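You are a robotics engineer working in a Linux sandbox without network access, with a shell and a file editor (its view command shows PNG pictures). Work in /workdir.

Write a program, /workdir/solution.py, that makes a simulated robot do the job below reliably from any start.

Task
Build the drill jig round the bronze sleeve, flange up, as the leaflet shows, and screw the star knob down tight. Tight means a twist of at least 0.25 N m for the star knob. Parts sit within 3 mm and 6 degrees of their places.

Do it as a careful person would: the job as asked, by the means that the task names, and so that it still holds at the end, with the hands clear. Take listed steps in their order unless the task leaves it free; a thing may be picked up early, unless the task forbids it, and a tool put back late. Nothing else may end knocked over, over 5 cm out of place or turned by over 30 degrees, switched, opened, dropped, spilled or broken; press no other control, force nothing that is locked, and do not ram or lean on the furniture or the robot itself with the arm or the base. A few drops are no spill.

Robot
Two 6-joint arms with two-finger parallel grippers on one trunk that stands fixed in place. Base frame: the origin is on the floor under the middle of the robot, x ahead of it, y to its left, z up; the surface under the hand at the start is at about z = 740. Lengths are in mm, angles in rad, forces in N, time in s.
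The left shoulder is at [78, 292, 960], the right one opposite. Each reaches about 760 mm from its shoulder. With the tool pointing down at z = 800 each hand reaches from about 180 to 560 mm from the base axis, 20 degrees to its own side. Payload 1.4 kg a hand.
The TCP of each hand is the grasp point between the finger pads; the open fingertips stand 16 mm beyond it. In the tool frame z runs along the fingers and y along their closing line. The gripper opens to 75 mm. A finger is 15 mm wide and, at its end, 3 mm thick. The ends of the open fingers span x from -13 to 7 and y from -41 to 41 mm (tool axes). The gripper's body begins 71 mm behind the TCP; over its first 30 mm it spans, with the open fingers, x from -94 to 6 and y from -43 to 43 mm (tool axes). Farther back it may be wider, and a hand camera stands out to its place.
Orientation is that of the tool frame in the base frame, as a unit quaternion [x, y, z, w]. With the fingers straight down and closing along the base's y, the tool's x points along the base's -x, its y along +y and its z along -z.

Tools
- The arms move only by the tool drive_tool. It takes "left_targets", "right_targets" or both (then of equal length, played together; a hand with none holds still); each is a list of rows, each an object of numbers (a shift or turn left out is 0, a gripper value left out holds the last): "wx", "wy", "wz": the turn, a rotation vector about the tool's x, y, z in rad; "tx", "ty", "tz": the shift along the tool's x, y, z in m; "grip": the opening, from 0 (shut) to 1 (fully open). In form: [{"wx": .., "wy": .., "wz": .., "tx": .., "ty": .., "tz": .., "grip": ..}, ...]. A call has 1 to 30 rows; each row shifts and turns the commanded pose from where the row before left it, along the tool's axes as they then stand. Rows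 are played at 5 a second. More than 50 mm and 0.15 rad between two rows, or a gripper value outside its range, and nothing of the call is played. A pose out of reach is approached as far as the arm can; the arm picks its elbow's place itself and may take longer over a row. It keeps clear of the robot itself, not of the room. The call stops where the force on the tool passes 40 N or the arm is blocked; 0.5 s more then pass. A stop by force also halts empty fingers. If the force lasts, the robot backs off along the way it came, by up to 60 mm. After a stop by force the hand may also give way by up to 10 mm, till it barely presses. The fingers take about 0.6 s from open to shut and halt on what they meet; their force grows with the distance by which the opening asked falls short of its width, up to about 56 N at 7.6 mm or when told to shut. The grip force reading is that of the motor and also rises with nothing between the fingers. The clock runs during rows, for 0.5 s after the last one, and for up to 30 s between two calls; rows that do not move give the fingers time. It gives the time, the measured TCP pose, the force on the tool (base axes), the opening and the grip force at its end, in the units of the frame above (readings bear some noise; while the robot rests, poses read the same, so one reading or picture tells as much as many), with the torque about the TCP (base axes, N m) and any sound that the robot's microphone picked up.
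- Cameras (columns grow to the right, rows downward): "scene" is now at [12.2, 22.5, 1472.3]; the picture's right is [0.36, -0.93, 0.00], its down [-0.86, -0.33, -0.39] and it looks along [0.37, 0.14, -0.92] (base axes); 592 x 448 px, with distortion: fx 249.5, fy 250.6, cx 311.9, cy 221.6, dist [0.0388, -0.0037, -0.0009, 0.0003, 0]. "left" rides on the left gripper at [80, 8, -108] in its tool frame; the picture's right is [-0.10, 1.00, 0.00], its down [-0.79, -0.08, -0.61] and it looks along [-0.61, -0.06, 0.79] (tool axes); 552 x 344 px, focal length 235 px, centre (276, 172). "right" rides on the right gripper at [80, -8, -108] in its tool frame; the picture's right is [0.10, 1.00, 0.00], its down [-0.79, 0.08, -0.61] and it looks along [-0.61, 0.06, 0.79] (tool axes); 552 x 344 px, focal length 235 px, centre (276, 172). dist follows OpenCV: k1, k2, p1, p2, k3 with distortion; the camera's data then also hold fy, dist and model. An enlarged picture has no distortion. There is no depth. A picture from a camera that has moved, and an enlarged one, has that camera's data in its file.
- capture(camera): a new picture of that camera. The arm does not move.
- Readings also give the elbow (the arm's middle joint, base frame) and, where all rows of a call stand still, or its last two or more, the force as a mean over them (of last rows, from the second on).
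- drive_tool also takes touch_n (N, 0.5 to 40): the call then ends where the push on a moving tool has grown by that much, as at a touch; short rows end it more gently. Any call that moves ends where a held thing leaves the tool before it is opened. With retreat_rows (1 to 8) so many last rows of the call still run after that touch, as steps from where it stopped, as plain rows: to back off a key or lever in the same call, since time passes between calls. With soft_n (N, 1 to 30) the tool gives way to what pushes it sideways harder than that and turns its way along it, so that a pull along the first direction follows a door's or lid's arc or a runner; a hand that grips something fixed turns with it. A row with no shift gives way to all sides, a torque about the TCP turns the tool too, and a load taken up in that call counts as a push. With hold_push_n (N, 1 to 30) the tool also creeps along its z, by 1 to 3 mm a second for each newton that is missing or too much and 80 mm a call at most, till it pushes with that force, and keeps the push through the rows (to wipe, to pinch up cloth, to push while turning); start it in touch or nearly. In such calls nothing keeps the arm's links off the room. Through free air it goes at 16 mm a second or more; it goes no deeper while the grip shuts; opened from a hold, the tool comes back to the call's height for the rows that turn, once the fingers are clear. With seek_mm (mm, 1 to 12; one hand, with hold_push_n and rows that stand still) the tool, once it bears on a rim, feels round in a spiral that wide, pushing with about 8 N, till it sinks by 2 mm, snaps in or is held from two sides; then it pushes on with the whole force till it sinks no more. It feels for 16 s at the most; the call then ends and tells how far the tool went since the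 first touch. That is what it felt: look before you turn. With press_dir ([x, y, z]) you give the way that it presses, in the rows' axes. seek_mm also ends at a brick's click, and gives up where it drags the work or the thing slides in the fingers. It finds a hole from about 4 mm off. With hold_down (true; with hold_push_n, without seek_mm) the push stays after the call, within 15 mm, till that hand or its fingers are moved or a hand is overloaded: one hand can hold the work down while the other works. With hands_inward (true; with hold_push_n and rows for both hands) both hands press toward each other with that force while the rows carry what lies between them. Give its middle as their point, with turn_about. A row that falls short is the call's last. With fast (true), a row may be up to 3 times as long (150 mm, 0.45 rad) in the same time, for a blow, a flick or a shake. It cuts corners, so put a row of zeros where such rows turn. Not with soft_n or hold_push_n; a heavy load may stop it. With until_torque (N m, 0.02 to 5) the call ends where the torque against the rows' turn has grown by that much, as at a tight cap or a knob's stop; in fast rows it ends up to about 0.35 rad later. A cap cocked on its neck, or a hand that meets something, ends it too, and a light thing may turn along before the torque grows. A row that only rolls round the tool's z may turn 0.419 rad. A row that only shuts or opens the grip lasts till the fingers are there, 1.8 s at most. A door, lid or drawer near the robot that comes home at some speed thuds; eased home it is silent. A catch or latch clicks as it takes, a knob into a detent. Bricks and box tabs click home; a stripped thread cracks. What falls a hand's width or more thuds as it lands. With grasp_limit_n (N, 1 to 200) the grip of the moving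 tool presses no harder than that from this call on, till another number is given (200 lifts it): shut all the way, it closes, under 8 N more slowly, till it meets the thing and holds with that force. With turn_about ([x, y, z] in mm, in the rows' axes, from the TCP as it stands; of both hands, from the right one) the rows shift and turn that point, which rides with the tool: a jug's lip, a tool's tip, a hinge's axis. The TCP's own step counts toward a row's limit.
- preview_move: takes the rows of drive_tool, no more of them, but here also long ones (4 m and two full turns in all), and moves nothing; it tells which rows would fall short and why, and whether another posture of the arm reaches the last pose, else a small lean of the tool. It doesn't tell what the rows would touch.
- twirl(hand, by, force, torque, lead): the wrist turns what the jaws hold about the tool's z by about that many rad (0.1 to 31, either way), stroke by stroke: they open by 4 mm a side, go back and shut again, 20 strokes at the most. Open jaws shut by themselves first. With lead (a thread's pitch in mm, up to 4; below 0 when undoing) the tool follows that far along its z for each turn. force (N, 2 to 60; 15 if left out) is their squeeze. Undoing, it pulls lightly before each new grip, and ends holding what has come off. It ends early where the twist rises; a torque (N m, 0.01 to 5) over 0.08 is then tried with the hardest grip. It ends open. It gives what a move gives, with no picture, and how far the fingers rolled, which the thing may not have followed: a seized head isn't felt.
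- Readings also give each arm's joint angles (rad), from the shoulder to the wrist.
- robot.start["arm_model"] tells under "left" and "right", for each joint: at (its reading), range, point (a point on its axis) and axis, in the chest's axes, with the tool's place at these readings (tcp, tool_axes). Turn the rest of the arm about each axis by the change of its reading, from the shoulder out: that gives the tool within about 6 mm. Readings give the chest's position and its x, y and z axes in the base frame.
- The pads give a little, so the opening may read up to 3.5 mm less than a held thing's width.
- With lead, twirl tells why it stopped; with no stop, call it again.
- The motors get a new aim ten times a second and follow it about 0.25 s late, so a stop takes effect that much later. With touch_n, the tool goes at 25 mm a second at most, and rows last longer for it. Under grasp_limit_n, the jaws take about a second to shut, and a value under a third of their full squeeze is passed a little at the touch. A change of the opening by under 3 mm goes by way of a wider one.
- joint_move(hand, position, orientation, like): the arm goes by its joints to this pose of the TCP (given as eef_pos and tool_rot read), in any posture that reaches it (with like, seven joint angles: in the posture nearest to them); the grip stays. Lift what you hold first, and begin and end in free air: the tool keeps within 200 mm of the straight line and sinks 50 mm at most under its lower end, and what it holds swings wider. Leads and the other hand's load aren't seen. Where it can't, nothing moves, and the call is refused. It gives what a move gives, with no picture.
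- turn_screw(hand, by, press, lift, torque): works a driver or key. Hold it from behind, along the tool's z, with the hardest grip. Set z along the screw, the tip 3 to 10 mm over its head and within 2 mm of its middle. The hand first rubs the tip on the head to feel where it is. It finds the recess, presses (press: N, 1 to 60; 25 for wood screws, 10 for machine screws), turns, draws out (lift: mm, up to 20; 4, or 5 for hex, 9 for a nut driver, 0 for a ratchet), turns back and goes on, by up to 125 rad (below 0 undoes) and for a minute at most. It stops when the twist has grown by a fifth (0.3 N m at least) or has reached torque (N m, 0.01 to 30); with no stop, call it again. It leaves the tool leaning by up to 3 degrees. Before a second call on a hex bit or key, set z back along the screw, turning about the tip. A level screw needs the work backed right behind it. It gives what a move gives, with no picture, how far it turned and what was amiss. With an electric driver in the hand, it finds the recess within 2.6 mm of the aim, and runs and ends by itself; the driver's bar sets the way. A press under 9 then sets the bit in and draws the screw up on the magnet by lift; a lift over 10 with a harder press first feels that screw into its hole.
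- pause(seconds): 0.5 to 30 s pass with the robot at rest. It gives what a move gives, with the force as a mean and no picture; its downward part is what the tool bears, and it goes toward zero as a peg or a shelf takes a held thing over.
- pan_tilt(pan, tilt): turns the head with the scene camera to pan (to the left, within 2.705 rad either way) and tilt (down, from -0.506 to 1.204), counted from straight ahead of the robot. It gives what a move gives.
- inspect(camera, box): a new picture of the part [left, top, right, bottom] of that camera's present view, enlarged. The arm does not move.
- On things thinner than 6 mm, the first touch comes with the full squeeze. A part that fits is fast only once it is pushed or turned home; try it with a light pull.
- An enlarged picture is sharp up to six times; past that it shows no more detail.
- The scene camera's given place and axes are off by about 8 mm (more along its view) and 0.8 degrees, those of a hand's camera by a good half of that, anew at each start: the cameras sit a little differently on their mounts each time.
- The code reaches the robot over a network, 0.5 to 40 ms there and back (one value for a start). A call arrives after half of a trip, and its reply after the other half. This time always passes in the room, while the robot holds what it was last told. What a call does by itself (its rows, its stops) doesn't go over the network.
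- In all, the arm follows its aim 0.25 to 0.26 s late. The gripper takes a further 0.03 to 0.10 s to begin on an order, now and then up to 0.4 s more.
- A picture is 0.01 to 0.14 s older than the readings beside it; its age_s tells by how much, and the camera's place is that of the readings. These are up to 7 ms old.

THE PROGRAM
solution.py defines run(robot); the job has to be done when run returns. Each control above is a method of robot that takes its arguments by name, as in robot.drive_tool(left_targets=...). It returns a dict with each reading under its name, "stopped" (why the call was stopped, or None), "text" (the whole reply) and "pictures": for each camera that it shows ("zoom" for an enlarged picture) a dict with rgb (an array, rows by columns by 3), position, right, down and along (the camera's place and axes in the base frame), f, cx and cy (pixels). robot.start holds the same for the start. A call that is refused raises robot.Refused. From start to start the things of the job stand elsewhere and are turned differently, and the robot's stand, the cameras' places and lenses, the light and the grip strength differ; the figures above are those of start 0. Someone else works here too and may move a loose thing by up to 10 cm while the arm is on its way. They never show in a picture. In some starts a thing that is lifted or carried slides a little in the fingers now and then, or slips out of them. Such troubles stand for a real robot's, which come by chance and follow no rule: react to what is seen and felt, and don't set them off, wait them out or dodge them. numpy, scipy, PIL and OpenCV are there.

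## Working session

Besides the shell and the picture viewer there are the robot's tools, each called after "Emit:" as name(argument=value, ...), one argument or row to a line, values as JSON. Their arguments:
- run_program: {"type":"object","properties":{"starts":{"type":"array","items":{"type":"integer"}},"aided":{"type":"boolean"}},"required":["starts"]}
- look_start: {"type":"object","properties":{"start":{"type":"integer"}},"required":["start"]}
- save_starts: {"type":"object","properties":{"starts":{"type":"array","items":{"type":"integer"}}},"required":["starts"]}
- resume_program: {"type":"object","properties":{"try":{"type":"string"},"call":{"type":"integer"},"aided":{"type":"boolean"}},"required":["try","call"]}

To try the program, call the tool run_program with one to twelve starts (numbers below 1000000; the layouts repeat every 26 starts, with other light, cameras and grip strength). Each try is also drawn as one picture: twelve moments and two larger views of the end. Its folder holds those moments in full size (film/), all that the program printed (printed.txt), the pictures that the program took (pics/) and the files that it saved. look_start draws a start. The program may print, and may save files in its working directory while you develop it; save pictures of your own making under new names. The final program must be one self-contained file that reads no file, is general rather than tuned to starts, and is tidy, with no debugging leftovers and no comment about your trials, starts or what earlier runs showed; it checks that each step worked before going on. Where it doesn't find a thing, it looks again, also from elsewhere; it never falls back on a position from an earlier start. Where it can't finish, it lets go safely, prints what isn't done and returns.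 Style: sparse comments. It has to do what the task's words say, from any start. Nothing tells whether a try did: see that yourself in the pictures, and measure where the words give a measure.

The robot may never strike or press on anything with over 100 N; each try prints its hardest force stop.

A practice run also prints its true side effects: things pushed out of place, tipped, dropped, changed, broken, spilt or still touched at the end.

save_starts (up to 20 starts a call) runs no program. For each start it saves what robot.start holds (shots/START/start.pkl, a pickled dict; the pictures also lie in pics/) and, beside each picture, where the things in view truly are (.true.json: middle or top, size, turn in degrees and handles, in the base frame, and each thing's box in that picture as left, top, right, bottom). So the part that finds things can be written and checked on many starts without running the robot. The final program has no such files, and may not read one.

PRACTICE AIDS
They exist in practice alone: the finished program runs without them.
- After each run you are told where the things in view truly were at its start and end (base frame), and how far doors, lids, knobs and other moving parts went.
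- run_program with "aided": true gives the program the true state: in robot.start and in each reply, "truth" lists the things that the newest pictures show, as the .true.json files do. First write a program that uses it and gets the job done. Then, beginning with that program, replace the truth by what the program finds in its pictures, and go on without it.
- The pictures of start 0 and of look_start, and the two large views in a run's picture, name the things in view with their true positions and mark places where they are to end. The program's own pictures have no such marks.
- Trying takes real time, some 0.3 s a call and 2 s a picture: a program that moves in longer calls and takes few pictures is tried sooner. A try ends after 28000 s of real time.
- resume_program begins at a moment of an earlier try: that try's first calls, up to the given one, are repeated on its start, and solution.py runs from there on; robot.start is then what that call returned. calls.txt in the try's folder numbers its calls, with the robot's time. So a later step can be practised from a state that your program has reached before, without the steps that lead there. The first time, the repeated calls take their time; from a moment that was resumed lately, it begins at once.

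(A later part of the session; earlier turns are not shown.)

Emit:
run_program(
  starts=[2,3],
  aided=true,
)

```text
start 2: the program ran to its end; ended at 599 s after 281 calls; force stops 0; side effects: jig bush on the floor; picture: runs/025_start2/film.png
truly, at the start (base frame, mm): jig base middle [352.0, -245.0, 814.0], turned -114.0 degrees; rest ring middle [529.0, 453.0, 746.0], turned 98.0 degrees; bronze sleeve middle [294.0, 238.0, 771.0], turned 139.0 degrees; guide pillar middle [491.0, -157.0, 796.0], turned -89.0 degrees; drill bush middle [550.0, -211.0, 752.0], turned 11.0 degrees; guide pillar middle [492.0, -213.0, 796.0], turned -89.0 degrees; drill bush middle [546.0, -34.0, 752.0], turned 100.0 degrees; bush plate middle [503.0, 179.0, 746.0], turned 111.0 degrees; clamping collar middle [502.0, 65.0, 753.0], turned 95.0 degrees; star knob middle [283.0, 3.0, 753.0], turned 25.0 degrees; pillar holder middle [492.0, -241.0, 750.0], turned -89.0 degrees
truly, at the end (base frame, mm): jig base middle [352.0, -245.0, 814.0], turned -114.0 degrees; rest ring middle [352.0, -245.0, 766.0], turned -1.0 degrees; bronze sleeve middle [351.0, -245.0, 803.0], turned 71.0 degrees; guide pillar middle [374.0, -194.0, 796.0], turned -38.0 degrees; guide pillar middle [546.0, -149.0, 760.0], turned -85.0 degrees; drill bush middle [546.0, -34.0, 752.0], turned 100.0 degrees; bush plate middle [503.0, 179.0, 746.0], turned 111.0 degrees; clamping collar middle [502.0, 65.0, 753.0], turned 95.0 degrees; star knob middle [283.0, 3.0, 753.0], turned 25.0 degrees
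 False t 422.5
  locate pillar 0.79 395 [ 477.8  -157.73  750.79] [ 0.8  -1.81  2.08]
  locate pillar 0.81 368 [ 475.77 -158.33  750.44] [-2.03 -0.6  -0.35]
  at grasp [1.87 1.28 0.56]
  locate pillar 0.81 368 [ 476.22 -158.23  750.3 ] [ 0.45  0.1  -0.14]
  at grasp [ 0.06 -0.04  0.09]
  width 19.9 52.0
  load 0.84 276 [1.16 0.24 0.12] [ 0.02 -0.66 -0.  ] 19.9
  load 0.84 277 [0.15 0.05 0.03] [ 0.04 -0.11 -0.  ] 19.9
  jig 0.74 710 [ 3.75 -1.43  1.97] [-0.1 -0.4]
  part at [ 2.52  1.93 98.35] [ 0.43  0.61 -0.2 ]
  load 0.79 279 [-0.13 -0.08 -0.06] [-0.06  0.1   0.  ] 19.9
  jig 0.72 742 [-0.84 -0.76  0.73] [-0.12 -0.33]
  part at [ 0.78 -1.39 22.7 ] [0.1  0.05 0.1 ]
  jig 0.73 736 [-0.26 -0.7   0.11] [-0.11 -0.21]
  part at [ 0.45 -0.33 22.76] [ 0.25  0.08 -0.09]
  pushed [ 1.73  0.77 -8.25] [-1.7, 0.4, -1.3]
  seat push 2 [ 1.98  0.43 -1.53]
  jig 0.74 612 [-0.4   0.79 -0.62] [-0.1 -0.3]
  seen 0.87 191 [ 0.27  0.22 -1.11]
  locate pillar 0.72 202 [ 477.92 -215.62  748.31] [ 0.73 -4.22  3.73]
pillar right cost 0.4 [  0. 210.] False t 520.4
  locate pillar 0.74 358 [ 476.76 -213.63  749.6 ] [-1.16  1.98  1.29]
  locate pillar 0.76 368 [ 477.28 -214.28  750.75] [ 0.52 -0.65  1.14]
  at grasp [-0.56  0.77 -2.  ]
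  locate pillar 0.72 370 [ 475.76 -213.99  749.98] [-1.52  0.3  -0.76]
  at grasp [ 1.18  0.08 -0.24]
  width 19.9 52.3
SETBACK the pillar slipped out 564.5
TRACE 565.6  order [-0.94  0.1   1.61  1.29 -0.   -0.09] read [0.21 0.88 1.04 1.18 0.02 0.  ] [0.211, 0.876, 0.0, 1.04, 1.185, 1.587, 0.002]
STOP 565.6 stopped in row 3 (right hand): the held thing left the tool; the commanded pose is now the measured one []
SETBACK the hand met something on its way 565.6
STOCK [('leaflet', 586, 174), ('base', 344, -237), ('holder', 483, -234), ('plate', 500, 184), ('knob', 280, 9), ('pillar', 582, -133, 'LYING'), ('collar', 497, 69), ('bush', 539, -29)] missing ['bush']
SETBACK there is no way to move the pillar 570.2
STOCK [('leaflet', 586, 174), ('base', 344, -237), ('holder', 483, -234), ('plate', 500, 184), ('knob', 280, 9), ('pillar', 582, -133, 'LYING'), ('collar', 497, 69), ('bush', 539, -29)] missing ['bush']
SETBACK there is no way to move the pillar 570.2
STOCK [('leaflet', 586, 174), ('base', 344, -237), ('holder', 483, -234), ('plate', 500, 184), ('knob', 280, 9), ('pillar', 582, -133, 'LYING'), ('collar', 497, 69), ('bush', 539, -29)] missing ['bush']
SETBACK there is no way to move the pillar 570.2
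Not done: pillar, plate, bush, bush, collar, knob

start 3: the program ran to its end; ended at 1850 s after 956 calls; force stops 0; side effects: none; picture: runs/025_start3/film.png
truly, at the start (base frame, mm): jig base middle [437.0, 110.0, 814.0], turned -175.0 degrees; rest ring middle [284.0, 372.0, 746.0], turned 130.0 degrees; guide pillar middle [494.0, -25.0, 796.0], turned -86.0 degrees; drill bush middle [594.0, 103.0, 752.0], turned -163.0 degrees; guide pillar middle [498.0, -81.0, 796.0], turned -86.0 degrees; drill bush middle [428.0, -10.0, 752.0], turned -56.0 degrees; bush plate middle [393.0, 528.0, 746.0], turned -79.0 degrees; clamping collar middle [510.0, 228.0, 753.0], turned -126.0 degrees; star knob middle [307.0, -33.0, 753.0], turned -55.0 degrees; pillar holder middle [500.0, -109.0, 750.0], turned -86.0 degrees
truly, at the end (base frame, mm): jig base middle [371.0, 115.0, 814.0], turned 111.0 degrees; rest ring middle [370.0, 115.0, 766.0], turned -45.0 degrees; bronze sleeve middle [371.0, 115.0, 803.0], turned 113.0 degrees; guide pillar middle [392.0, 63.0, 796.0], turned 142.0 degrees; drill bush middle [363.0, 136.0, 847.0], turned 158.0 degrees; guide pillar middle [350.0, 167.0, 796.0], turned -158.0 degrees; drill bush middle [380.0, 94.0, 847.0], turned -171.0 degrees; bush plate middle [371.0, 115.0, 840.0], turned 111.0 degrees; clamping collar middle [371.0, 115.0, 859.0], turned 164.0 degrees; star knob middle [371.0, 115.0, 885.0], turned -114.0 degrees
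, 379, 117), ('holder', 512, -106)] missing ['knob']
STOCK [('leaflet', 653, 191), ('base', 379, 117), ('holder', 512, -106)] missing ['knob']
STOCK [('leaflet', 653, 191), ('base', 379, 117), ('holder', 512, -106)] missing ['knob']
STOCK [('leaflet', 653, 191), ('base', 379, 117), ('holder', 512, -106)] missing ['knob']
STOCK [('leaflet', 653, 191), ('base', 379, 117), ('holder', 512, -106)] missing ['knob']
STOCK [('leaflet', 653, 191), ('base', 379, 117), ('holder', 512, -106)] missing ['knob']
STOCK [('leaflet', 653, 191), ('base', 379, 117), ('holder', 512, -106)] missing ['knob']
STOCK [('leaflet', 653, 191), ('base', 379, 117), ('holder', 512, -106)] missing ['knob']
STOCK [('leaflet', 653, 191), ('base', 379, 117), ('holder', 512, -106)] missing ['knob']
STOCK [('leaflet', 653, 191), ('base', 379, 117), ('holder', 512, -106)] missing ['knob']
STOCK [('leaflet', 653, 191), ('base', 379, 117), ('holder', 512, -106)] missing ['knob']
STOCK [('leaflet', 653, 191), ('base', 379, 117), ('holder', 512, -106)] missing ['knob']
STOCK [('leaflet', 653, 191), ('base', 379, 117), ('holder', 512, -106)] missing ['knob']
SETBACK the knob is nowhere to be seen 1719.4
STOCK [('leaflet', 653, 191), ('base', 379, 117), ('holder', 512, -106)] missing ['knob']
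STOCK [('leaflet', 653, 191), ('base', 379, 117), ('holder', 512, -106)] missing ['knob']
STOCK [('leaflet', 653, 191), ('base', 379, 117), ('holder', 512, -106)] missing ['knob']
STOCK [('leaflet', 653, 191), ('base', 379, 117), ('holder', 512, -106)] missing ['knob']
STOCK [('leaflet', 653, 191), ('base', 379, 117), ('holder', 512, -106)] missing ['knob']
STOCK [('leaflet', 653, 191), ('base', 379, 117), ('holder', 512, -106)] missing ['knob']
STOCK [('leaflet', 653, 191), ('base', 379, 117), ('holder', 512, -106)] missing ['knob']
STOCK [('leaflet', 653, 191), ('base', 379, 117), ('holder', 512, -106)] missing ['knob']
STOCK [('leaflet', 653, 191), ('base', 379, 117), ('holder', 512, -106)] missing ['knob']
STOCK [('leaflet', 653, 191), ('base', 379, 117), ('holder', 512, -106)] missing ['knob']
STOCK [('leaflet', 653, 191), ('base', 379, 117), ('holder', 512, -106)] missing ['knob']
STOCK [('leaflet', 653, 191), ('base', 379, 117), ('holder', 512, -106)] missing ['knob']
STOCK [('leaflet', 653, 191), ('base', 379, 117), ('holder', 512, -106)] missing ['knob']
STOCK [('leaflet', 653, 191), ('base', 379, 117), ('holder', 512, -106)] missing ['knob']
SETBACK the knob is nowhere to be seen 1843.6
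Not done: knob
```

```bash
cd /workdir/runs; ls -la --time-style=full-iso 025_start2 025_start3 | head -40; cut -c1-220 025_start3/printed.txt | grep -v "^STOCK.*knob'\]$" | head -330
```

```text
025_start2:
total 6080
drwxr-xr-x  4 agent agent    4096 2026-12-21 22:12:01.941177153 +0000 .
drwxr-xr-x 45 agent agent    4096 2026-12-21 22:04:02.453160627 +0000 ..
-rw-r--r--  1 agent agent    6009 1970-01-01 00:00:00.000000000 +0000 calls.txt
drwxr-xr-x  2 agent agent    4096 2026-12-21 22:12:01.921177152 +0000 film
-rw-r--r--  1 agent agent 1250512 1970-01-01 00:00:00.000000000 +0000 film.png
-rw-r--r--  1 agent agent 3710087 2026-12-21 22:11:47.073176640 +0000 kept.pkl
drwxr-xr-x  2 agent agent   12288 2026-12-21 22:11:33.052270216 +0000 pics
-rw-r--r--  1 agent agent    7129 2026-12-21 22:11:47.077176640 +0000 printed.txt
-rw-r--r--  1 agent agent   88416 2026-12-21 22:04:02.009181447 +0000 solution.py
-rw-r--r--  1 agent agent    4248 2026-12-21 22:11:47.070700245 +0000 stat.pkl
-rw-r--r--  1 agent agent  285986 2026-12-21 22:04:25.861161434 +0000 stock1.jpg
-rw-r--r--  1 agent agent  278081 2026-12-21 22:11:00.825175046 +0000 stock2.jpg
-rw-r--r--  1 agent agent  278093 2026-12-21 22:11:22.749175802 +0000 stock3.jpg
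-rw-r--r--  1 agent agent  278306 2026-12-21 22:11:46.541176622 +0000 stock4.jpg

025_start3:
total 15032
drwxr-xr-x  4 agent agent    4096 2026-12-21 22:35:47.925226298 +0000 .
drwxr-xr-x 45 agent agent    4096 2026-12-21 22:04:02.453160627 +0000 ..
-rw-r--r--  1 agent agent   20991 1970-01-01 00:00:00.000000000 +0000 calls.txt
drwxr-xr-x  2 agent agent    4096 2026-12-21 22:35:47.593226287 +0000 film
-rw-r--r--  1 agent agent 1256811 1970-01-01 00:00:00.000000000 +0000 film.png
-rw-r--r--  1 agent agent 6237707 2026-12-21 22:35:20.825225364 +0000 kept.pkl
drwxr-xr-x  2 agent agent   36864 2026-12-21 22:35:17.719432224 +0000 pics
-rw-r--r--  1 agent agent   19753 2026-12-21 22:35:22.601225425 +0000 printed.txt
-rw-r--r--  1 agent agent   88416 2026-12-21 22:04:02.459422886 +0000 solution.py
-rw-r--r--  1 agent agent   11224 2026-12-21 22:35:20.811136728 +0000 stat.pkl
-rw-r--r--  1 agent agent  276092 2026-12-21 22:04:26.341161451 +0000 stock1.jpg
-rw-r--r--  1 agent agent   79109 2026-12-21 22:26:53.753207888 +0000 stock10.jpg
-rw-r--r--  1 agent agent   66092 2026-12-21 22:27:01.825208167 +0000 stock11.jpg
-rw-r--r--  1 agent agent   99763 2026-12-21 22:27:10.897208479 +0000 stock12.jpg
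-rw-r--r--  1 agent agent   70488 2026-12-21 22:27:18.269208733 +0000 stock13.jpg
-rw-r--r--  1 agent agent   63007 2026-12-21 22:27:25.393208979 +0000 stock14.jpg
-rw-r--r--  1 agent agent   85650 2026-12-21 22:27:32.893209237 +0000 stock15.jpg
-rw-r--r--  1 agent agent   70737 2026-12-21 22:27:40.873209512 +0000 stock16.jpg
-rw-r--r--  1 agent agent  261470 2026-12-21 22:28:03.217210282 +0000 stock17.jpg
-rw-r--r--  1 agent agent  261682 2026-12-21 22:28:21.485210912 +0000 stock18.jpg
-rw-r--r--  1 agent agent  237783 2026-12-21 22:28:38.497211498 +0000 stock19.jpg
STOCK [('leaflet', 670, 186), ('base', 447, 113), ('holder', 514, -108), ('plate', 399, 536), ('sleeve', 518, 455), ('knob', 317, -33), ('ring', 289, 376), ('pillar', 509, -24), ('pillar', 514, -80), ('collar', 521, 234)
slide [-87.13   7.29   0.  ] left [ 10. 330.] []
fingers left 0.91 [-0.2  -3.74  2.5 ]
cal left 0.73 worst 0.3 [ 0.3   0.31  0.43  1.59 -3.05  0.19] [434.03 113.7  740.65] [-0.57 -0.06]
cal left 0.71 worst 1.5 [ 0.17 -0.99  1.72  2.29 -2.62 -1.32] [423.47 117.62 740.48] [-0.64 -0.1 ]
cal lost 0.31757932639153447
dropping a sighting
dropping a sighting
cal left 0.73 worst 0.4 [ 0.29  0.92  0.29  1.88 -2.1  -0.84] [371.54 118.11 740.03] [-0.62  0.01]
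cal left 0.73 worst 1.3 [ 0.26 -0.65  1.29  2.27 -2.36 -1.27] [367.06 117.2  741.56] [-0.09  0.11]
cal left 0.77 worst 1.9 [ 0.28 -0.73  1.55  2.39 -2.67 -1.16] [364.8  118.57 741.03] [-0.02 -0.01]
cal left 0.75 worst 2.7 [ 0.31 -0.56  1.52  2.14 -3.02 -1.46] [368.27 120.42 740.26] [0.02 0.11]
cal left 0.72 worst 3.1 [ 0.32 -0.63  1.6   2.12 -3.08 -1.43] [368.2  120.92 740.21] [-0.54  0.15]
cal left 0.73 worst 2.9 [ 0.39 -0.74  1.66  2.17 -3.06 -1.34] [367.3  121.64 739.4 ] [-0.45  0.08]
STOCK [('leaflet', 670, 186), ('base', 388, 114), ('holder', 514, -108), ('plate', 399, 536), ('sleeve', 518, 455), ('knob', 317, -33), ('ring', 289, 376), ('pillar', 509, -24), ('pillar', 514, -80), ('collar', 521, 234)
calibrated 2.931607818700791 [ 0.53 -0.68  1.47  2.29 -3.08 -1.39]
  locate ring 0.76 325 [261.98 380.57 741.7 ] [-27.45   4.37   2.29]
ring left cost 1.4 [-13. 270.] False t 124.6
  locate ring 0.73 708 [261.74 379.07 742.89] [-0.24 -1.5   1.19]
  locate ring 0.71 748 [261.64 379.14 743.21] [-0.1   0.06  0.31]
  at grasp [ 0.84 -0.46 -0.74]
  width 41.0 58.0
  load 0.71 648 [-0.47 -0.09 -0.27] [ 0.38  0.24 -0.  ] 41.0
  load 0.75 647 [0.04 0.01 0.07] [ 0.03 -0.38 -0.  ] 41.0
  jig 0.70 556 [-19.36   6.94   3.83] [0.28 0.37]
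  part at [ 11.17  17.04 165.59] [ 0.57 -0.09  0.6 ]
  jig 0.72 662 [-0.06  1.56 -0.16] [0.31 0.55]
  part at [  1.39   0.26 152.36] [ 0.07  0.27 -0.25]
  pushed [  1.61  -0.23 -14.16] [-2.2, 0.1, -2.7]
  load 0.74 521 [ 0.11 -0.02 -2.3 ] [-0.19 -0.49 -0.  ] 40.6
  jig 0.72 593 [-1.1  -0.61  0.14] [0.32 0.36]
  part at [-0.79  1.21 90.57] [-0.22 -0.65 -0.03]
  jig 0.71 605 [-0.16 -0.59  0.11] [0.22 0.32]
  part at [-0.19  0.72 94.27] [-0.08 -0.21  0.06]
  pushed [  0.65  -0.7  -12.  ] [-0.1, 1.7, -1.7]
  seat push 2 [ 1.38  0.53 -1.23]
  jig 0.76 545 [-0.2   0.79 -0.36] [0.32 0.42]
  seen 0.74 166 [0.61 0.02 0.84]
  locate sleeve 0.65 399 [491.24 462.43 743.73] [-26.67   7.11   3.75]
sleeve left cost 0.0 [ 10. 330.] False t 222.4
  locate sleeve 0.67 633 [489.54 460.92 742.91] [-1.7  -1.51 -0.82]
  locate sleeve 0.69 673 [489.44 460.12 742.5 ] [-0.1  -0.8  -0.42]
  at grasp [-0.23  0.62  1.84]
  width 57.9 57.5
  load 0.72 626 [-0.14  0.75  0.11] [ 1.   -0.63 -0.  ] 57.9
  load 0.70 624 [-0.02 -0.04 -0.01] [-0.02 -0.01  0.  ] 57.9
  jig 0.66 738 [ 3.77 -0.62 -0.29] [-0.52  0.08]
  part at [ -3.69  -1.14 171.62] [-0.58  0.41  0.24]
  jig 0.65 716 [0.75 0.97 0.02] [-0.61  0.14]
  part at [  0.84  -0.98 152.19] [-0.18 -0.11 -0.19]
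  pushed [ -3.41   0.91 -10.92] [-1.3, 1.7, -6.4]
  load 0.66 629 [-0.14  0.21  0.1 ] [ 0.16  0.04 -0.  ] 57.9
  jig 0.68 535 [-2.2  -0.6  -0.22] [-0.28 -0.07]
  part at [ 1.33  1.89 94.89] [ 0.17 -0.51  0.02]
  jig 0.68 536 [-0.64 -0.63  0.23] [-0.24 -0.12]
  part at [ 0.22  0.99 93.59] [ 0.02 -0.03  0.32]
  jig 0.67 545 [ 1.01 -0.18 -0.04] [-0.45 -0.02]
  part at [-1.16 -0.32 94.63] [0.05 0.19 0.05]
  pushed [-1.18  1.02 -8.36] [-0.4, 1.0, -6.4]
  seat push 2 [-2.43  0.99 -1.44]
  jig 0.66 386 [-1.79  1.99 -1.09] [-0.08 -0.2 ]
  seen 0.70 286 [-0.28 -0.03 -0.83]
  locate pillar 0.66 177 [489.65 -15.09 748.56] [-19.53   8.59   3.99]
pillar left cost 1.6 [-13.  15.] False t 321.9
  locate pillar 0.61 510 [490.12 -16.   750.81] [ 0.46 -0.91  2.25]
  locate pillar 0.64 452 [488.61 -15.87 749.84] [-1.51  0.13 -0.98]
  at grasp [ 1.07 -0.65  0.69]
  width 19.8 58.1
  load 0.70 334 [ 0.5   0.37 -1.35] [ 0.43 -0.58 -0.  ] 19.9
  load 0.66 341 [-0.11 -0.29 -1.5 ] [-0.18  0.16  0.  ] 19.9
  jig 0.73 722 [-0.35 -0.74  1.19] [-0.44  0.02]
  part at [ 24.4  -19.3   93.08] [-3.43 -4.02  0.24]
  load 0.62 345 [-0.42  0.04  0.82] [-0.03  0.06  0.  ] 19.9
  jig 0.75 637 [-1.22 -0.14  0.46] [-0.46  0.25]
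  part at [-0.23  0.71 22.13] [ 0.36  0.21 -0.04]
  pushed [ 1.94  0.32 -6.16] [0.2, -0.2, -0.9]
  seat push 2 [ 1.78  0.07 -1.25]
  jig 0.71 505 [ 0.35  0.35 -0.8 ] [-0.39  0.19]
  seen 0.69 172 [ 0.51 -0.16  1.11]
  locate pillar 0.62 166 [495.69 -71.36 750.44] [1.56 0.4  5.85]
pillar left cost 2.0 [ 36. 315.] False t 421.7
  locate pillar 0.62 263 [495.47 -69.34 750.11] [-0.21  2.03 -0.32]
  locate pillar 0.68 260 [495.39 -69.9  750.08] [-0.09 -0.57 -0.03]
  at grasp [ 0.51 -0.06 -0.31]
  width 19.8 57.8
  load 0.58 248 [ -3.18  -0.68 -11.41] [-0.61 -3.96  0.05] 19.3
  load 0.67 264 [-3.31  0.45 -2.03] [ 0.61  5.68 -0.  ] 19.3
  jig 0.66 849 [ 4.55 -0.22 -1.16] [-0.79  0.39]
  part at [ -4.53  -1.76 103.66] [ 0.36  5.87 -0.31]
  load 0.64 259 [-0.37 -0.03  0.29] [-0.07 -0.28 -0.  ] 19.3
  jig 0.60 773 [-1.94 -0.32  0.8 ] [-0.78  0.14]
  part at [ 0.65  1.3  23.45] [-0.24 -0.41  0.02]
  jig 0.60 764 [-0.44 -0.12 -0.1 ] [-0.74  0.06]
  part at [ 0.12  0.36 23.33] [0.05 0.13 0.  ]
  pushed [-1.4  -0.73 -7.99] [0.6, 0.2, -1.5]
  seat push 2 [-0.92 -0.62 -0.99]
  jig 0.61 674 [-1.33 -0.24  0.03] [-0.75  0.22]
  seen 0.65 176 [ 0.41 -0.04 -0.3 ]
  locate plate 0.72 362 [369.77 537.92 743.67] [-10.8   -6.98   3.68]
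plate left cost 0.3 [10.  0.] False t 514.7
  locate plate 0.73 446 [369.28 537.52 744.84] [-0.49 -0.39  1.17]
  locate plate 0.76 460 [368.77 537.89 744.13] [-0.51  0.37 -0.7 ]
  at grasp [-0.16 -0.32 -0.49]
  width 49.5 57.6
  load 0.62 429 [ 0.37  0.06 -0.67] [ 0.7  -1.63  0.04] 49.5
  load 0.65 430 [-0.23 -0.29  0.4 ] [-0.08  0.16  0.01] 49.5
  jig 0.66 177 [ 0.23  1.76 -1.44] [ 0.07 -0.21]
  part at [ -3.48  40.63 171.36] [-0.52 -0.81  0.24]
  jig 0.65 137 [-0.88 -0.9   0.27] [-0.06 -0.13]
  part at [  1.08  30.26 157.63] [ 0.12 -0.13  0.22]
  jig 0.71 75 [ 0.93 -0.86 -0.65] [-0.05 -0.03]
  part at [ -0.97   0.69 154.47] [-0.03 -0.31 -0.12]
  jig 0.73 80 [0.15 0.41 0.21] [-0.  0.]
  part at [  0.13  -0.57 153.75] [-0.13 -0.35  0.07]
  pushed [-0.58  1.06 -9.76] [2.1, -1.1, -0.5]
  load 0.72 378 [ 0.08  0.26 -0.16] [ 0.23 -0.05  0.04] 49.5
  jig 0.75 154 [-0.57 -0.    1.98] [-0.29  0.07]
  part at [  1.01  -0.03 108.17] [0.23 0.45 0.28]
  jig 0.77 149 [0.1  0.04 0.12] [-0.39  0.09]
  part at [ -0.33   0.2  111.79] [-0.08  0.24 -0.08]
  pushed [ -0.71   0.45 -10.32] [0.8, 0.5, -1.2]
  seat push 2 [-0.73  0.39 -1.8 ]
  jig 0.74 155 [-0.96 -0.47 -0.64] [-0.29 -0.02]
  seen 0.71 359 [-0.28  0.32 -1.22]
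  locate bush 0.67 171 [423.02  -1.39 740.28] [12.11  5.01  0.47]
bush left cost 0.7 [  0. 330.] False t 624.5
  locate bush 0.67 404 [420.27  -1.31 744.04] [-2.75  0.07  3.76]
  locate bush 0.70 408 [420.2   -0.78 744.73] [-0.07  0.53  0.69]
  at grasp [ 0.66  0.09 -0.49]
  width 15.3 58.4
  load 0.66 246 [ 0.95 -0.21 -1.3 ] [-0.07 -0.05  0.  ] 15.3
  load 0.67 245 [-0.08  0.12  0.22] [ 0.3  -0.21 -0.  ] 15.3
  jig 0.60 698 [ 3.29  0.93 -0.14] [-0.49  0.53]
  part at [ -1.72  -2.09 150.06] [ 0.78  0.3  -0.48]
  load 0.66 247 [-0.33  0.09  0.22] [0.19 0.4  0.  ] 15.3
  jig 0.63 656 [-1.8  -0.39 -0.32] [-0.4   0.43]
  part at [  0.85   1.89 112.63] [ 0.18  0.1  -0.07]
  jig 0.64 664 [-0.19  0.37  0.11] [-0.38  0.35]
  part at [ -0.27  -0.39 109.86] [-0.36  0.07 -0.23]
  pushed [ 0.58  0.58 -9.3 ] [-1.2, 0.6, -0.5]
  seat push 2 [ 1.16  0.53 -0.96]
  jig 0.62 648 [-0.24 -0.2  -0.12] [-0.14  0.51]
  seen 0.60 121 [0.31 0.49 1.66]
  locate bush 0.64 183 [587.93 118.22 739.28] [-3.57  3.4  -0.53]
bush left cost 3.1 [36.  0.] False t 700.1
  locate bush 0.56 449 [585.16 117.57 742.36] [-2.76 -0.65  3.08]
  locate bush 0.59 484 [584.17 116.43 742.88] [-0.99 -1.14  0.53]
  at grasp [ 1.14  0.05 -1.33]
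  width 15.0 58.0
  load 0.62 348 [-1.67 -0.04  1.36] [ 0.09 -2.35  0.  ] 15.0
  load 0.64 347 [ 0.36 -0.05 -0.18] [-0.06  0.07 -0.  ] 15.0
  jig 0.64 538 [ 1.18  1.01 -0.7 ] [-0.49 -0.21]
  part at [  2.11   0.36 152.91] [-0.73  0.26 -0.25]
  load 0.59 344 [ 0.37 -0.06 -0.59] [ 0.04  1.37 -0.  ] 15.0
  jig 0.69 445 [-2.65 -1.31 -0.29] [ 0.16 -0.04]
  part at [  2.14   1.08 111.81] [-0.    0.65  0.2 ]
  jig 0.68 443 [ 0.07  0.25 -0.24] [ 0.05 -0.11]
  part at [ -0.06  -0.25 110.74] [-0.3   0.12  0.15]
  pushed [-1.72  0.81 -9.93] [0.8, 0.5, 0.6]
  seat push 2 [-0.65  0.12  0.48]
  jig 0.64 466 [ 0.47 -0.32 -0.16] [-0.02 -0.02]
  seen 0.65 128 [0.06 0.2  0.72]
  locate collar 0.68 230 [495.9  243.62 741.52] [-4.99 -1.09  2.11]
collar left cost 0.8 [10.  0.] False t 788.8
  locate collar 0.65 481 [495.3  241.17 742.69] [-0.6  -2.44  1.16]
  locate collar 0.60 539 [494.73 241.72 742.55] [-0.57  0.55 -0.13]
  at grasp [ 0.19 -1.08 -0.09]
  width 23.1 58.2
  load 0.57 397 [ 0.58  0.13 -0.32] [ 0.52 -0.75 -0.  ] 23.0
  load 0.66 403 [-0.26  0.07  0.16] [0.07 0.27 0.  ] 23.0
  jig 0.68 589 [3.01 1.22 0.77] [-0.33  0.08]
  part at [ -2.45  -1.54 170.34] [0.1  0.08 0.03]
  jig 0.66 526 [-0.39  0.25 -0.68] [-0.28 -0.16]
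  part at [  0.05   0.8  153.98] [-0.13 -0.01 -0.42]
  pushed [-1.28  0.67 -9.44] [-0.7, -0.4, 0.0]
  seat push 2 [-1.43  0.32  0.95]
  jig 0.65 501 [-1.59 -0.5   1.04] [-0.28  0.08]
  seen 0.68 156 [-0.14  0.12  0.8 ]
  locate knob 0.86 109 [299.5  -28.57 742.66] [ 8.14 -4.55  2.63]
knob left cost 0.2 [0. 0.] False t 862.6
  locate knob 0.83 283 [300.26 -26.31 744.1 ] [0.76 2.25 1.44]
  locate knob 0.81 285 [300.25 -25.56 744.1 ] [-0.01  0.75 -0.  ]
  at grasp [ 0.54 -0.39  0.22]
  width 40.4 58.1
  load 0.78 233 [ 0.71 -0.31 -0.65] [-0.38 -1.47 -0.03] 40.0
  load 0.74 232 [-0.52 -0.02  0.43] [-0.1   0.53 -0.06] 40.0
  jig 0.70 550 [-0.55 -1.68  0.34] [-0.15  0.29]
  part at [  0.62   1.04 170.4 ] [-0.22 -0.03  0.26]
  jig 0.70 504 [ 0.12  0.42 -0.12] [-0.19  0.17]
  part at [ -0.46  -0.08 150.8 ] [ 0.14  0.21 -0.03]
  pushed [ 0.89 -0.85 -8.76] [-0.5, 1.1, 2.0]
  strokes -2.6399999999999997 0.0 1.38
  turn True 0.18 -1.78 [  1.55   2.32 139.28] [-0.23, 0.13, 0.03] [3.4, -1.7, 6.8] 40.0
  turn True 0.07 -2.63 [  0.2    2.41 138.86] [0.05, 0.31, 0.02] [4.1, -3.4, 4.5] 40.0
  jig 0.70 514 [ 1.15  1.19 -0.2 ] [-0.37  0.03]
  seen 0.84 106 [ 0.18 -0.66  7.47]
  turn True 0.23 -1.26 [  3.01   0.53 140.62] [-0.05, 0.32, 0.1] [5.1, -2.4, 5.6] 39.9
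  turn True 0.12 -2.63 [  1.12   2.59 139.79] [0.01, 0.46, 0.05] [1.8, -0.1, 2.1] 39.9
  jig 0.70 519 [-0.45 -0.15 -0.17] [-0.37 -0.07]
  seen 0.82 108 [ 0.28 -0.63  6.7 ]
  turn True 0.17 -1.25 [  2.49   0.88 138.89] [-0.17, 0.63, 0.07] [5.1, -0.4, 4.4] 39.7
  turn True 0.10 -2.63 [  0.45   2.83 138.65] [0.39, 0.8, 0.07] [7.0, -4.9, 3.9] 39.7
  jig 0.68 511 [0.48 0.1  0.49] [-0.43  0.1 ]
  seen 0.82 108 [ 0.26 -0.69  5.97]
  turn True 0.21 -1.25 [  2.44  -0.08 136.33] [-0.23, 0.29, 0.13] [0.1, 2.3, 0.4] 40.1
  turn True 0.08 -2.63 [  0.64   2.92 136.07] [0.33, 0.76, 0.02] [6.3, -3.6, 3.7] 40.1
  jig 0.70 511 [-0.48 -0.21 -0.24] [-0.36  0.13]
  seen 0.83 108 [ 0.24 -0.71  5.2 ]
  turn True 0.21 -1.25 [  2.99   0.77 137.42] [-0.23, 0.12, 0.05] [4.0, -1.3, 4.8] 40.0
  turn True 0.07 -2.63 [  0.64   2.85 137.04] [0.18, 0.64, 0.06] [5.2, -3.0, 3.1] 39.6
  jig 0.71 512 [-0.08  0.32 -0.32] [-0.31  0.05]
  seen 0.83 108 [ 0.2  -0.67  4.53]
  turn True 0.11 -1.26 [  2.88   0.74 136.93] [0.28, 0.24, 0.09] [6.0, -4.7, 4.5] 40.4
  turn True 0.09 -2.63 [  0.52   2.54 136.46] [0.01, 0.23, 0.05] [3.9, -2.5, 3.2] 40.4
  jig 0.70 514 [-0.7  -0.54 -0.02] [-0.3   0.08]
  seen 0.83 108 [ 0.19 -0.68  3.75]
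  turn True 0.15 -1.25 [  2.44   1.23 136.43] [0.07, 0.38, 0.11] [5.2, -3.7, 5.2] 39.9
  turn True 0.04 -2.64 [ -0.7    2.72 135.95] [0.11, 0.59, 0.02] [6.4, -2.8, 3.5] 40.1
  jig 0.69 519 [0.92 0.15 0.27] [-0.44  0.15]
  seen 0.86 108 [ 0.19 -0.69  3.01]
  turn True 0.25 -1.25 [  2.3    0.76 134.17] [0.11, 0.31, 0.11] [6.1, -2.9, 4.8] 40.2
  turn True 0.10 -2.63 [  0.46   2.98 133.47] [0.46, 0.81, 0.05] [7.2, -3.9, 5.2] 40.2
  jig 0.69 517 [-0.35  1.   -0.11] [-0.35 -0.  ]
  seen 0.82 107 [ 0.18 -0.67  2.23]
  turn True 0.22 -1.24 [  3.11   0.81 134.26] [0.23, 0.38, 0.1] [6.1, -4.0, 5.2] 40.0
  turn True 0.04 -2.64 [  0.52   2.93 134.02] [0.2, 0.53, 0.04] [4.4, -2.8, 4.2] 40.0
  jig 0.72 516 [-0.7  -0.84  0.09] [-0.22  0.07]
  seen 0.83 108 [ 0.19 -0.7   1.5 ]
  turn True 0.20 -1.25 [  2.32   0.61 134.5 ] [-0.27, 0.1, 0.08] [4.9, -1.7, 5.8] 39.9
  turn True 0.17 -2.62 [  0.51   3.07 134.21] [-0.21, 0.32, 0.07] [4.3, -2.2, 3.9] 39.9
  jig 0.69 519 [-0.07 -0.35 -0.45] [-0.32  0.11]
  seen 0.83 107 [ 0.17 -0.7   0.8 ]
  turn True 0.20 -1.25 [  1.8    0.99 131.4 ] [-0.08, 0.05, 0.06] [1.3, -0.3, 3.4] 40.1
  turn True 0.14 -2.63 [ -0.39   2.77 131.2 ] [-0.32, 0.13, 0.04] [2.6, -1.6, 3.0] 40.1
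  jig 0.70 519 [ 0.4  -0.1   0.23] [-0.3   0.12]
  seen 0.82 107 [ 0.15 -0.63  0.09]
  turn True 0.21 -1.25 [  1.42   0.83 132.29] [-0.09, 0.21, 0.09] [4.3, -1.6, 4.9] 39.9
  turn True 0.14 -2.63 [ -0.29   2.47 132.06] [0.44, 0.79, 0.04] [6.0, -3.3, 3.9] 39.9
  jig 0.69 518 [-0.6   0.67  0.03] [-0.29  0.04]
  seen 0.82 107 [ 0.1  -0.71 -0.63]
TRACE 1333.0  order [-0.6   0.52  1.52  1.04  0.07  0.6 ] read [-0.49  0.5   1.51  1.06  0.06 -0.34] [0.487, 0.503, 0.0, 1.504, 1.059, 1.511, 0.337]
STOP 1333.0 stopped in row 14 (left hand): the torque grew by the amount asked; the commanded pose is now the measured one []
  turn False 0.00 -0.21 [  1.13  -1.05 131.8 ] [0.0, 0.22, -0.05] [1.1, -0.6, 0.3] 39.8
  tighten 0.40 -0.259 [  0.32  -0.77 131.52] [-0.2, -0.17, 0.29]
  tighten 0.50 -0.293 [  0.37  -0.7  131.4 ] [-0.09, 0.0, 0.29]
  tighten 0.56 -0.321 [  0.46  -0.68 131.46] [0.02, 0.21, 0.31]
  tighten 0.60 -0.345 [  0.46  -0.63 131.43] [0.05, 0.08, 0.37]
  tighten 0.60 -0.370 [  0.35  -0.64 131.44] [-0.15, -0.1, 0.4]
  tighten 0.66 -0.388 [  0.43  -0.75 131.44] [0.0, 0.0, 0.39]
  tighten 0.66 -0.406 [  0.52  -0.68 131.49] [-0.1, -0.12, 0.39]
  tighten 0.70 -0.420 [  0.43  -0.61 131.45] [0.08, -0.07, 0.46]
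  turn True 1.18 -2.10 [  1.5   -4.67 131.51] [0.14, 0.15, 0.97] [2.3, -2.8, 5.8] 39.8
  tighten 0.84 -2.102 [  1.36  -4.67 131.71] [-0.36, 0.0, 0.55]
  jig 0.16 733 [-0.29 -1.14 -0.69] [-0.02  0.01]
SETBACK the base is not where it was 1356.2
SETBACK the knob is nowhere to be seen 1479.2
SETBACK the knob is nowhere to be seen 1598.3
SETBACK the knob is nowhere to be seen 1719.4
SETBACK the knob is nowhere to be seen 1843.6
Not done: knob
```

View /workdir/runs/025_start2/film.png

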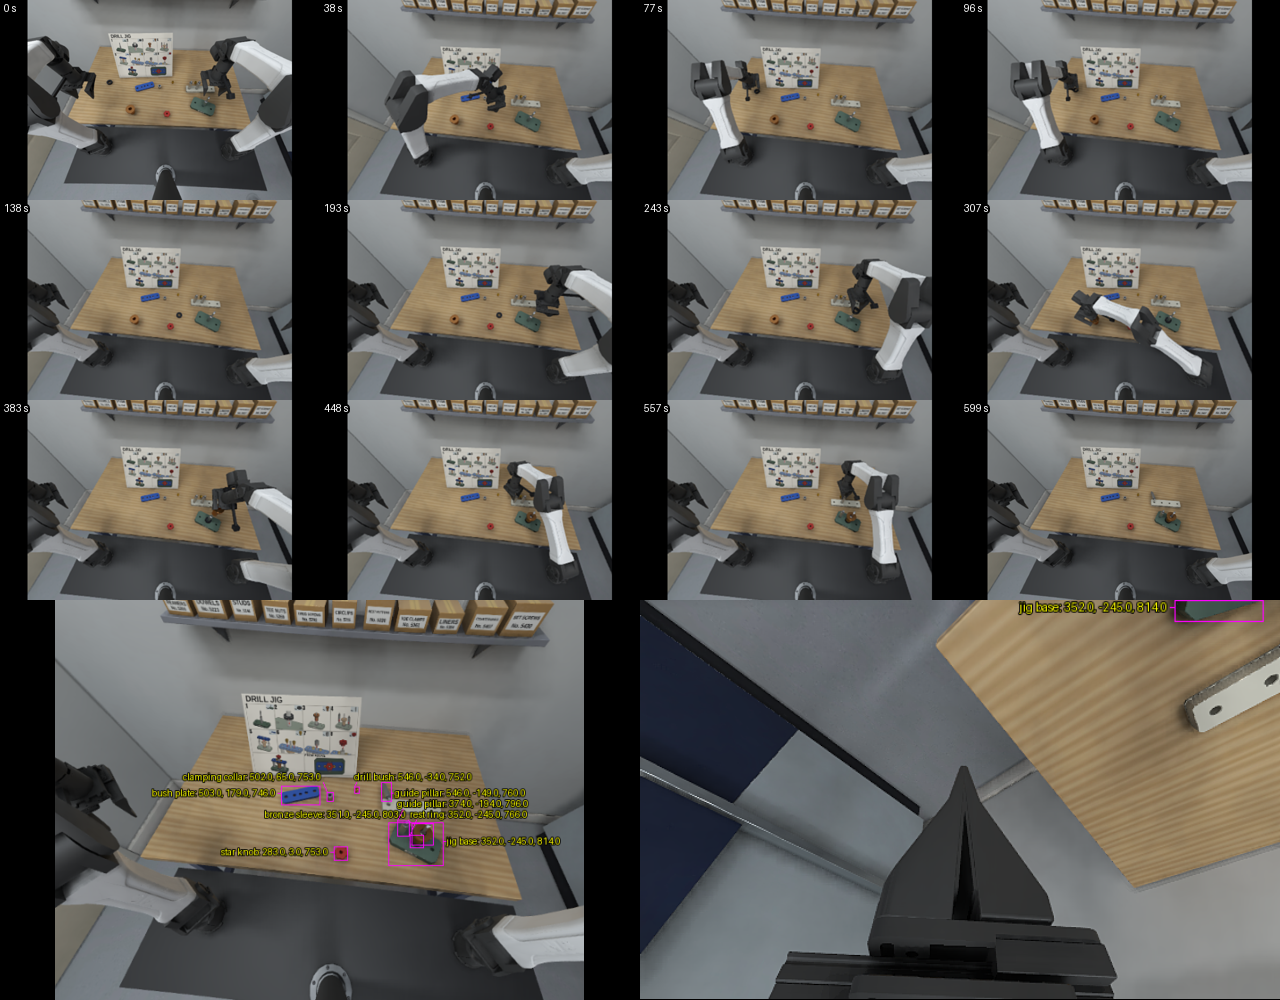

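```bash
cd /workdir/runs; tail -75 025_start2/calls.txt | head -42 | tr '\n' ';'; echo; cut -c1-200 025_start2/printed.txt | sed -n 8,60p; ls 025_start2/film; cd ../dev; python3 - <<'EOF'
import cv2
im=cv2.imread('/workdir/runs/025_start2/stock2.jpg'); print(im.shape)
cv2.imwrite('/workdir/pics/a.png',cv2.resize(im[250:850,700:1500],None,fx=1.3,fy=1.3))
EOF
```

```text
207 478.1 s inspect;208 484.5 s drive_tool;209 486.9 s drive_tool;210 488.6 s drive_tool;211 488.6 s inspect;212 488.8 s inspect;213 491.5 s drive_tool;214 491.5 s inspect;215 494.3 s drive_tool;216 496.0 s drive_tool;217 498.9 s drive_tool;218 501.1 s drive_tool;219 503.8 s drive_tool;220 505.3 s drive_tool;221 506.9 s drive_tool;222 506.9 s inspect;223 513.8 s drive_tool;224 514.7 s drive_tool;225 520.4 s drive_tool;226 520.4 s inspect;227 524.0 s drive_tool;228 527.6 s drive_tool;229 529.3 s drive_tool;230 529.3 s inspect;231 532.8 s drive_tool;232 535.1 s drive_tool;233 536.9 s drive_tool;234 538.6 s drive_tool;235 540.3 s drive_tool;236 542.1 s drive_tool;237 543.8 s drive_tool;238 543.8 s inspect;239 546.5 s drive_tool;240 548.2 s drive_tool;241 549.9 s drive_tool;242 551.6 s drive_tool;243 553.4 s drive_tool;244 553.4 s inspect;245 555.2 s drive_tool;246 556.7 s drive_tool;247 559.1 s drive_tool;248 563.4 s drive_tool;
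cal left 0.73 worst 2.9 [-0.31  1.   -1.21  3.12  0.07 -0.58] [ 341.78 -245.28  740.35] [ 0.54 -0.5 ]
calibrated 2.947692741162488 [ 0.27  0.99 -1.19  3.13  0.06 -0.57]
  locate ring 0.76 401 [519.99 456.56 736.6 ] [-10.43  -3.55  -2.83]
ring left cost 6.7 [28. 15.] [370. -50.] t 72.2
  locate ring 0.67 864 [520.09 454.77 736.93] [ 0.09 -1.79  0.33]
  locate ring 0.61 981 [519.91 454.65 736.83] [-0.18 -0.12 -0.11]
  at grasp [0.27 0.27 1.31]
  width 41.0 52.4
  load 0.67 850 [-0.05  0.22  0.08] [1.01 1.43 0.  ] 41.0
  load 0.71 867 [-0.01 -0.02  0.03] [-0.03 -0.09 -0.  ] 41.0
  down 3 3.090338245590033
  down -5 -0.0383027592504277
  down -13 -0.6919326865560151
  locate ring 0.70 819 [370.57 -50.87 739.94] [-0.41  1.23  0.31]
fingers right 0.94 [ 4.63  0.68 -5.48]
cal right 0.85 worst 0.1 [ 0.26  0.52  0.54  1.32 -0.52 -0.22] [ 343.83 -245.72  739.96] [-0.03  0.  ]
cal right 0.88 worst 0.7 [ 0.07 -0.9   1.69  1.85 -0.56 -2.09] [ 337.79 -247.07  739.31] [0.12 0.13]
cal right 0.83 worst 1.0 [-0.06 -0.89  1.84  1.98 -0.56 -3.04] [ 334.27 -246.45  740.63] [-0.03 -0.01]
cal right 0.84 worst 1.2 [-0.05 -0.91  1.75  2.09 -0.56 -3.07] [ 335.06 -247.07  739.15] [-0.17 -0.23]
cal right 0.76 worst 1.4 [-0.08 -0.88  1.73  2.03 -0.6  -3.3 ] [ 334.81 -245.83  740.41] [0.08 0.18]
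cal right 0.84 worst 1.4 [-0.08 -0.98  1.82  1.99 -0.56 -3.24] [ 335.09 -246.59  740.31] [ 0.23 -0.24]
calibrated 1.4422344796463202 [-0.09 -0.98  1.82  1.99 -0.56 -3.2 ]
  locate ring 0.84 359 [360.74 -51.08 746.69] [-9.82 -0.21  6.75]
ring right cost 1.3 [-13. 300.] False t 203.4
  locate ring 0.83 704 [360.13 -52.09 747.66] [-0.62 -1.01  0.97]
  locate ring 0.83 745 [360.42 -52.51 747.46] [ 0.29 -0.43 -0.2 ]
  at grasp [-0.08 -0.18 -0.41]
  width 41.1 52.0
  load 0.86 645 [ 0.09  0.2  -0.21] [ 0.56 -0.29  0.  ] 41.1
  load 0.85 641 [-0.26 -0.06 -1.25] [-0.34 -0.6  -0.  ] 41.0
  jig 0.83 328 [ 9.28 -5.77  3.27] [ 0.18 -0.27]
  part at [ -8.69   7.75 164.44] [-0.66 -1.19 -1.03]
  jig 0.82 353 [-0.09 -0.72 -0.15] [ 0.27 -0.17]
  part at [ -0.74   0.36 152.54] [ 0.12 -0.19  0.25]
  pushed [  4.27  -0.48 -12.31] [-1.4, -0.4, -0.5]
  load 0.83 523 [-0.03 -0.01  0.03] [-0.06  0.11 -0.  ] 41.0
  jig 0.84 376 [-0.48  0.43  0.71] [ 0.2  -0.24]
  part at [ 0.27 -0.44 93.57] [-0.24  0.49 -0.01]
  pushed [  0.69   1.09 -10.23] [0.7, 0.1, -1.7]
  seat push 2 [ 1.09  0.82 -0.1 ]
  jig 0.87 368 [-0.23  0.25  0.74] [ 0.08 -0.38]
  seen 0.84 152 [0.59 0.06 0.69]
  locate sleeve 0.84 442 [278.24 241.29 754.24] [ 6.    0.21 14.25]
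sleeve right cost 2.2 [ 28. 300.] False t 300.3
  locate sleeve 0.79 637 [280.22 240.92 754.5 ] [ 1.98 -0.38  0.26]
  locate sleeve 0.81 707 [278.49 240.85 754.06] [-1.73 -0.07 -0.44]
  at grasp [ 1.8  -0.73  0.94]
  locate sleeve 0.80 715 [278.63 240.27 754.21] [ 0.14 -0.58  0.16]
  at grasp [-1.09 -2.07 -8.82]
  locate sleeve 0.81 703 [278.98 240.42 753.81] [ 0.35  0.15 -0.4 ]
  at grasp [-0.43 -1.72 -2.  ]
  width 57.5 51.8
  load 0.81 679 [-1.98  0.7   1.68] [ 0.68 -1.6  -0.  ] 57.5
00_0s.png
01_38s.png
02_77s.png
03_96s.png
04_138s.png
05_193s.png
06_243s.png
07_307s.png
08_383s.png
09_448s.png
10_557s.png
11_599s.png
(962, 1850, 3)
```

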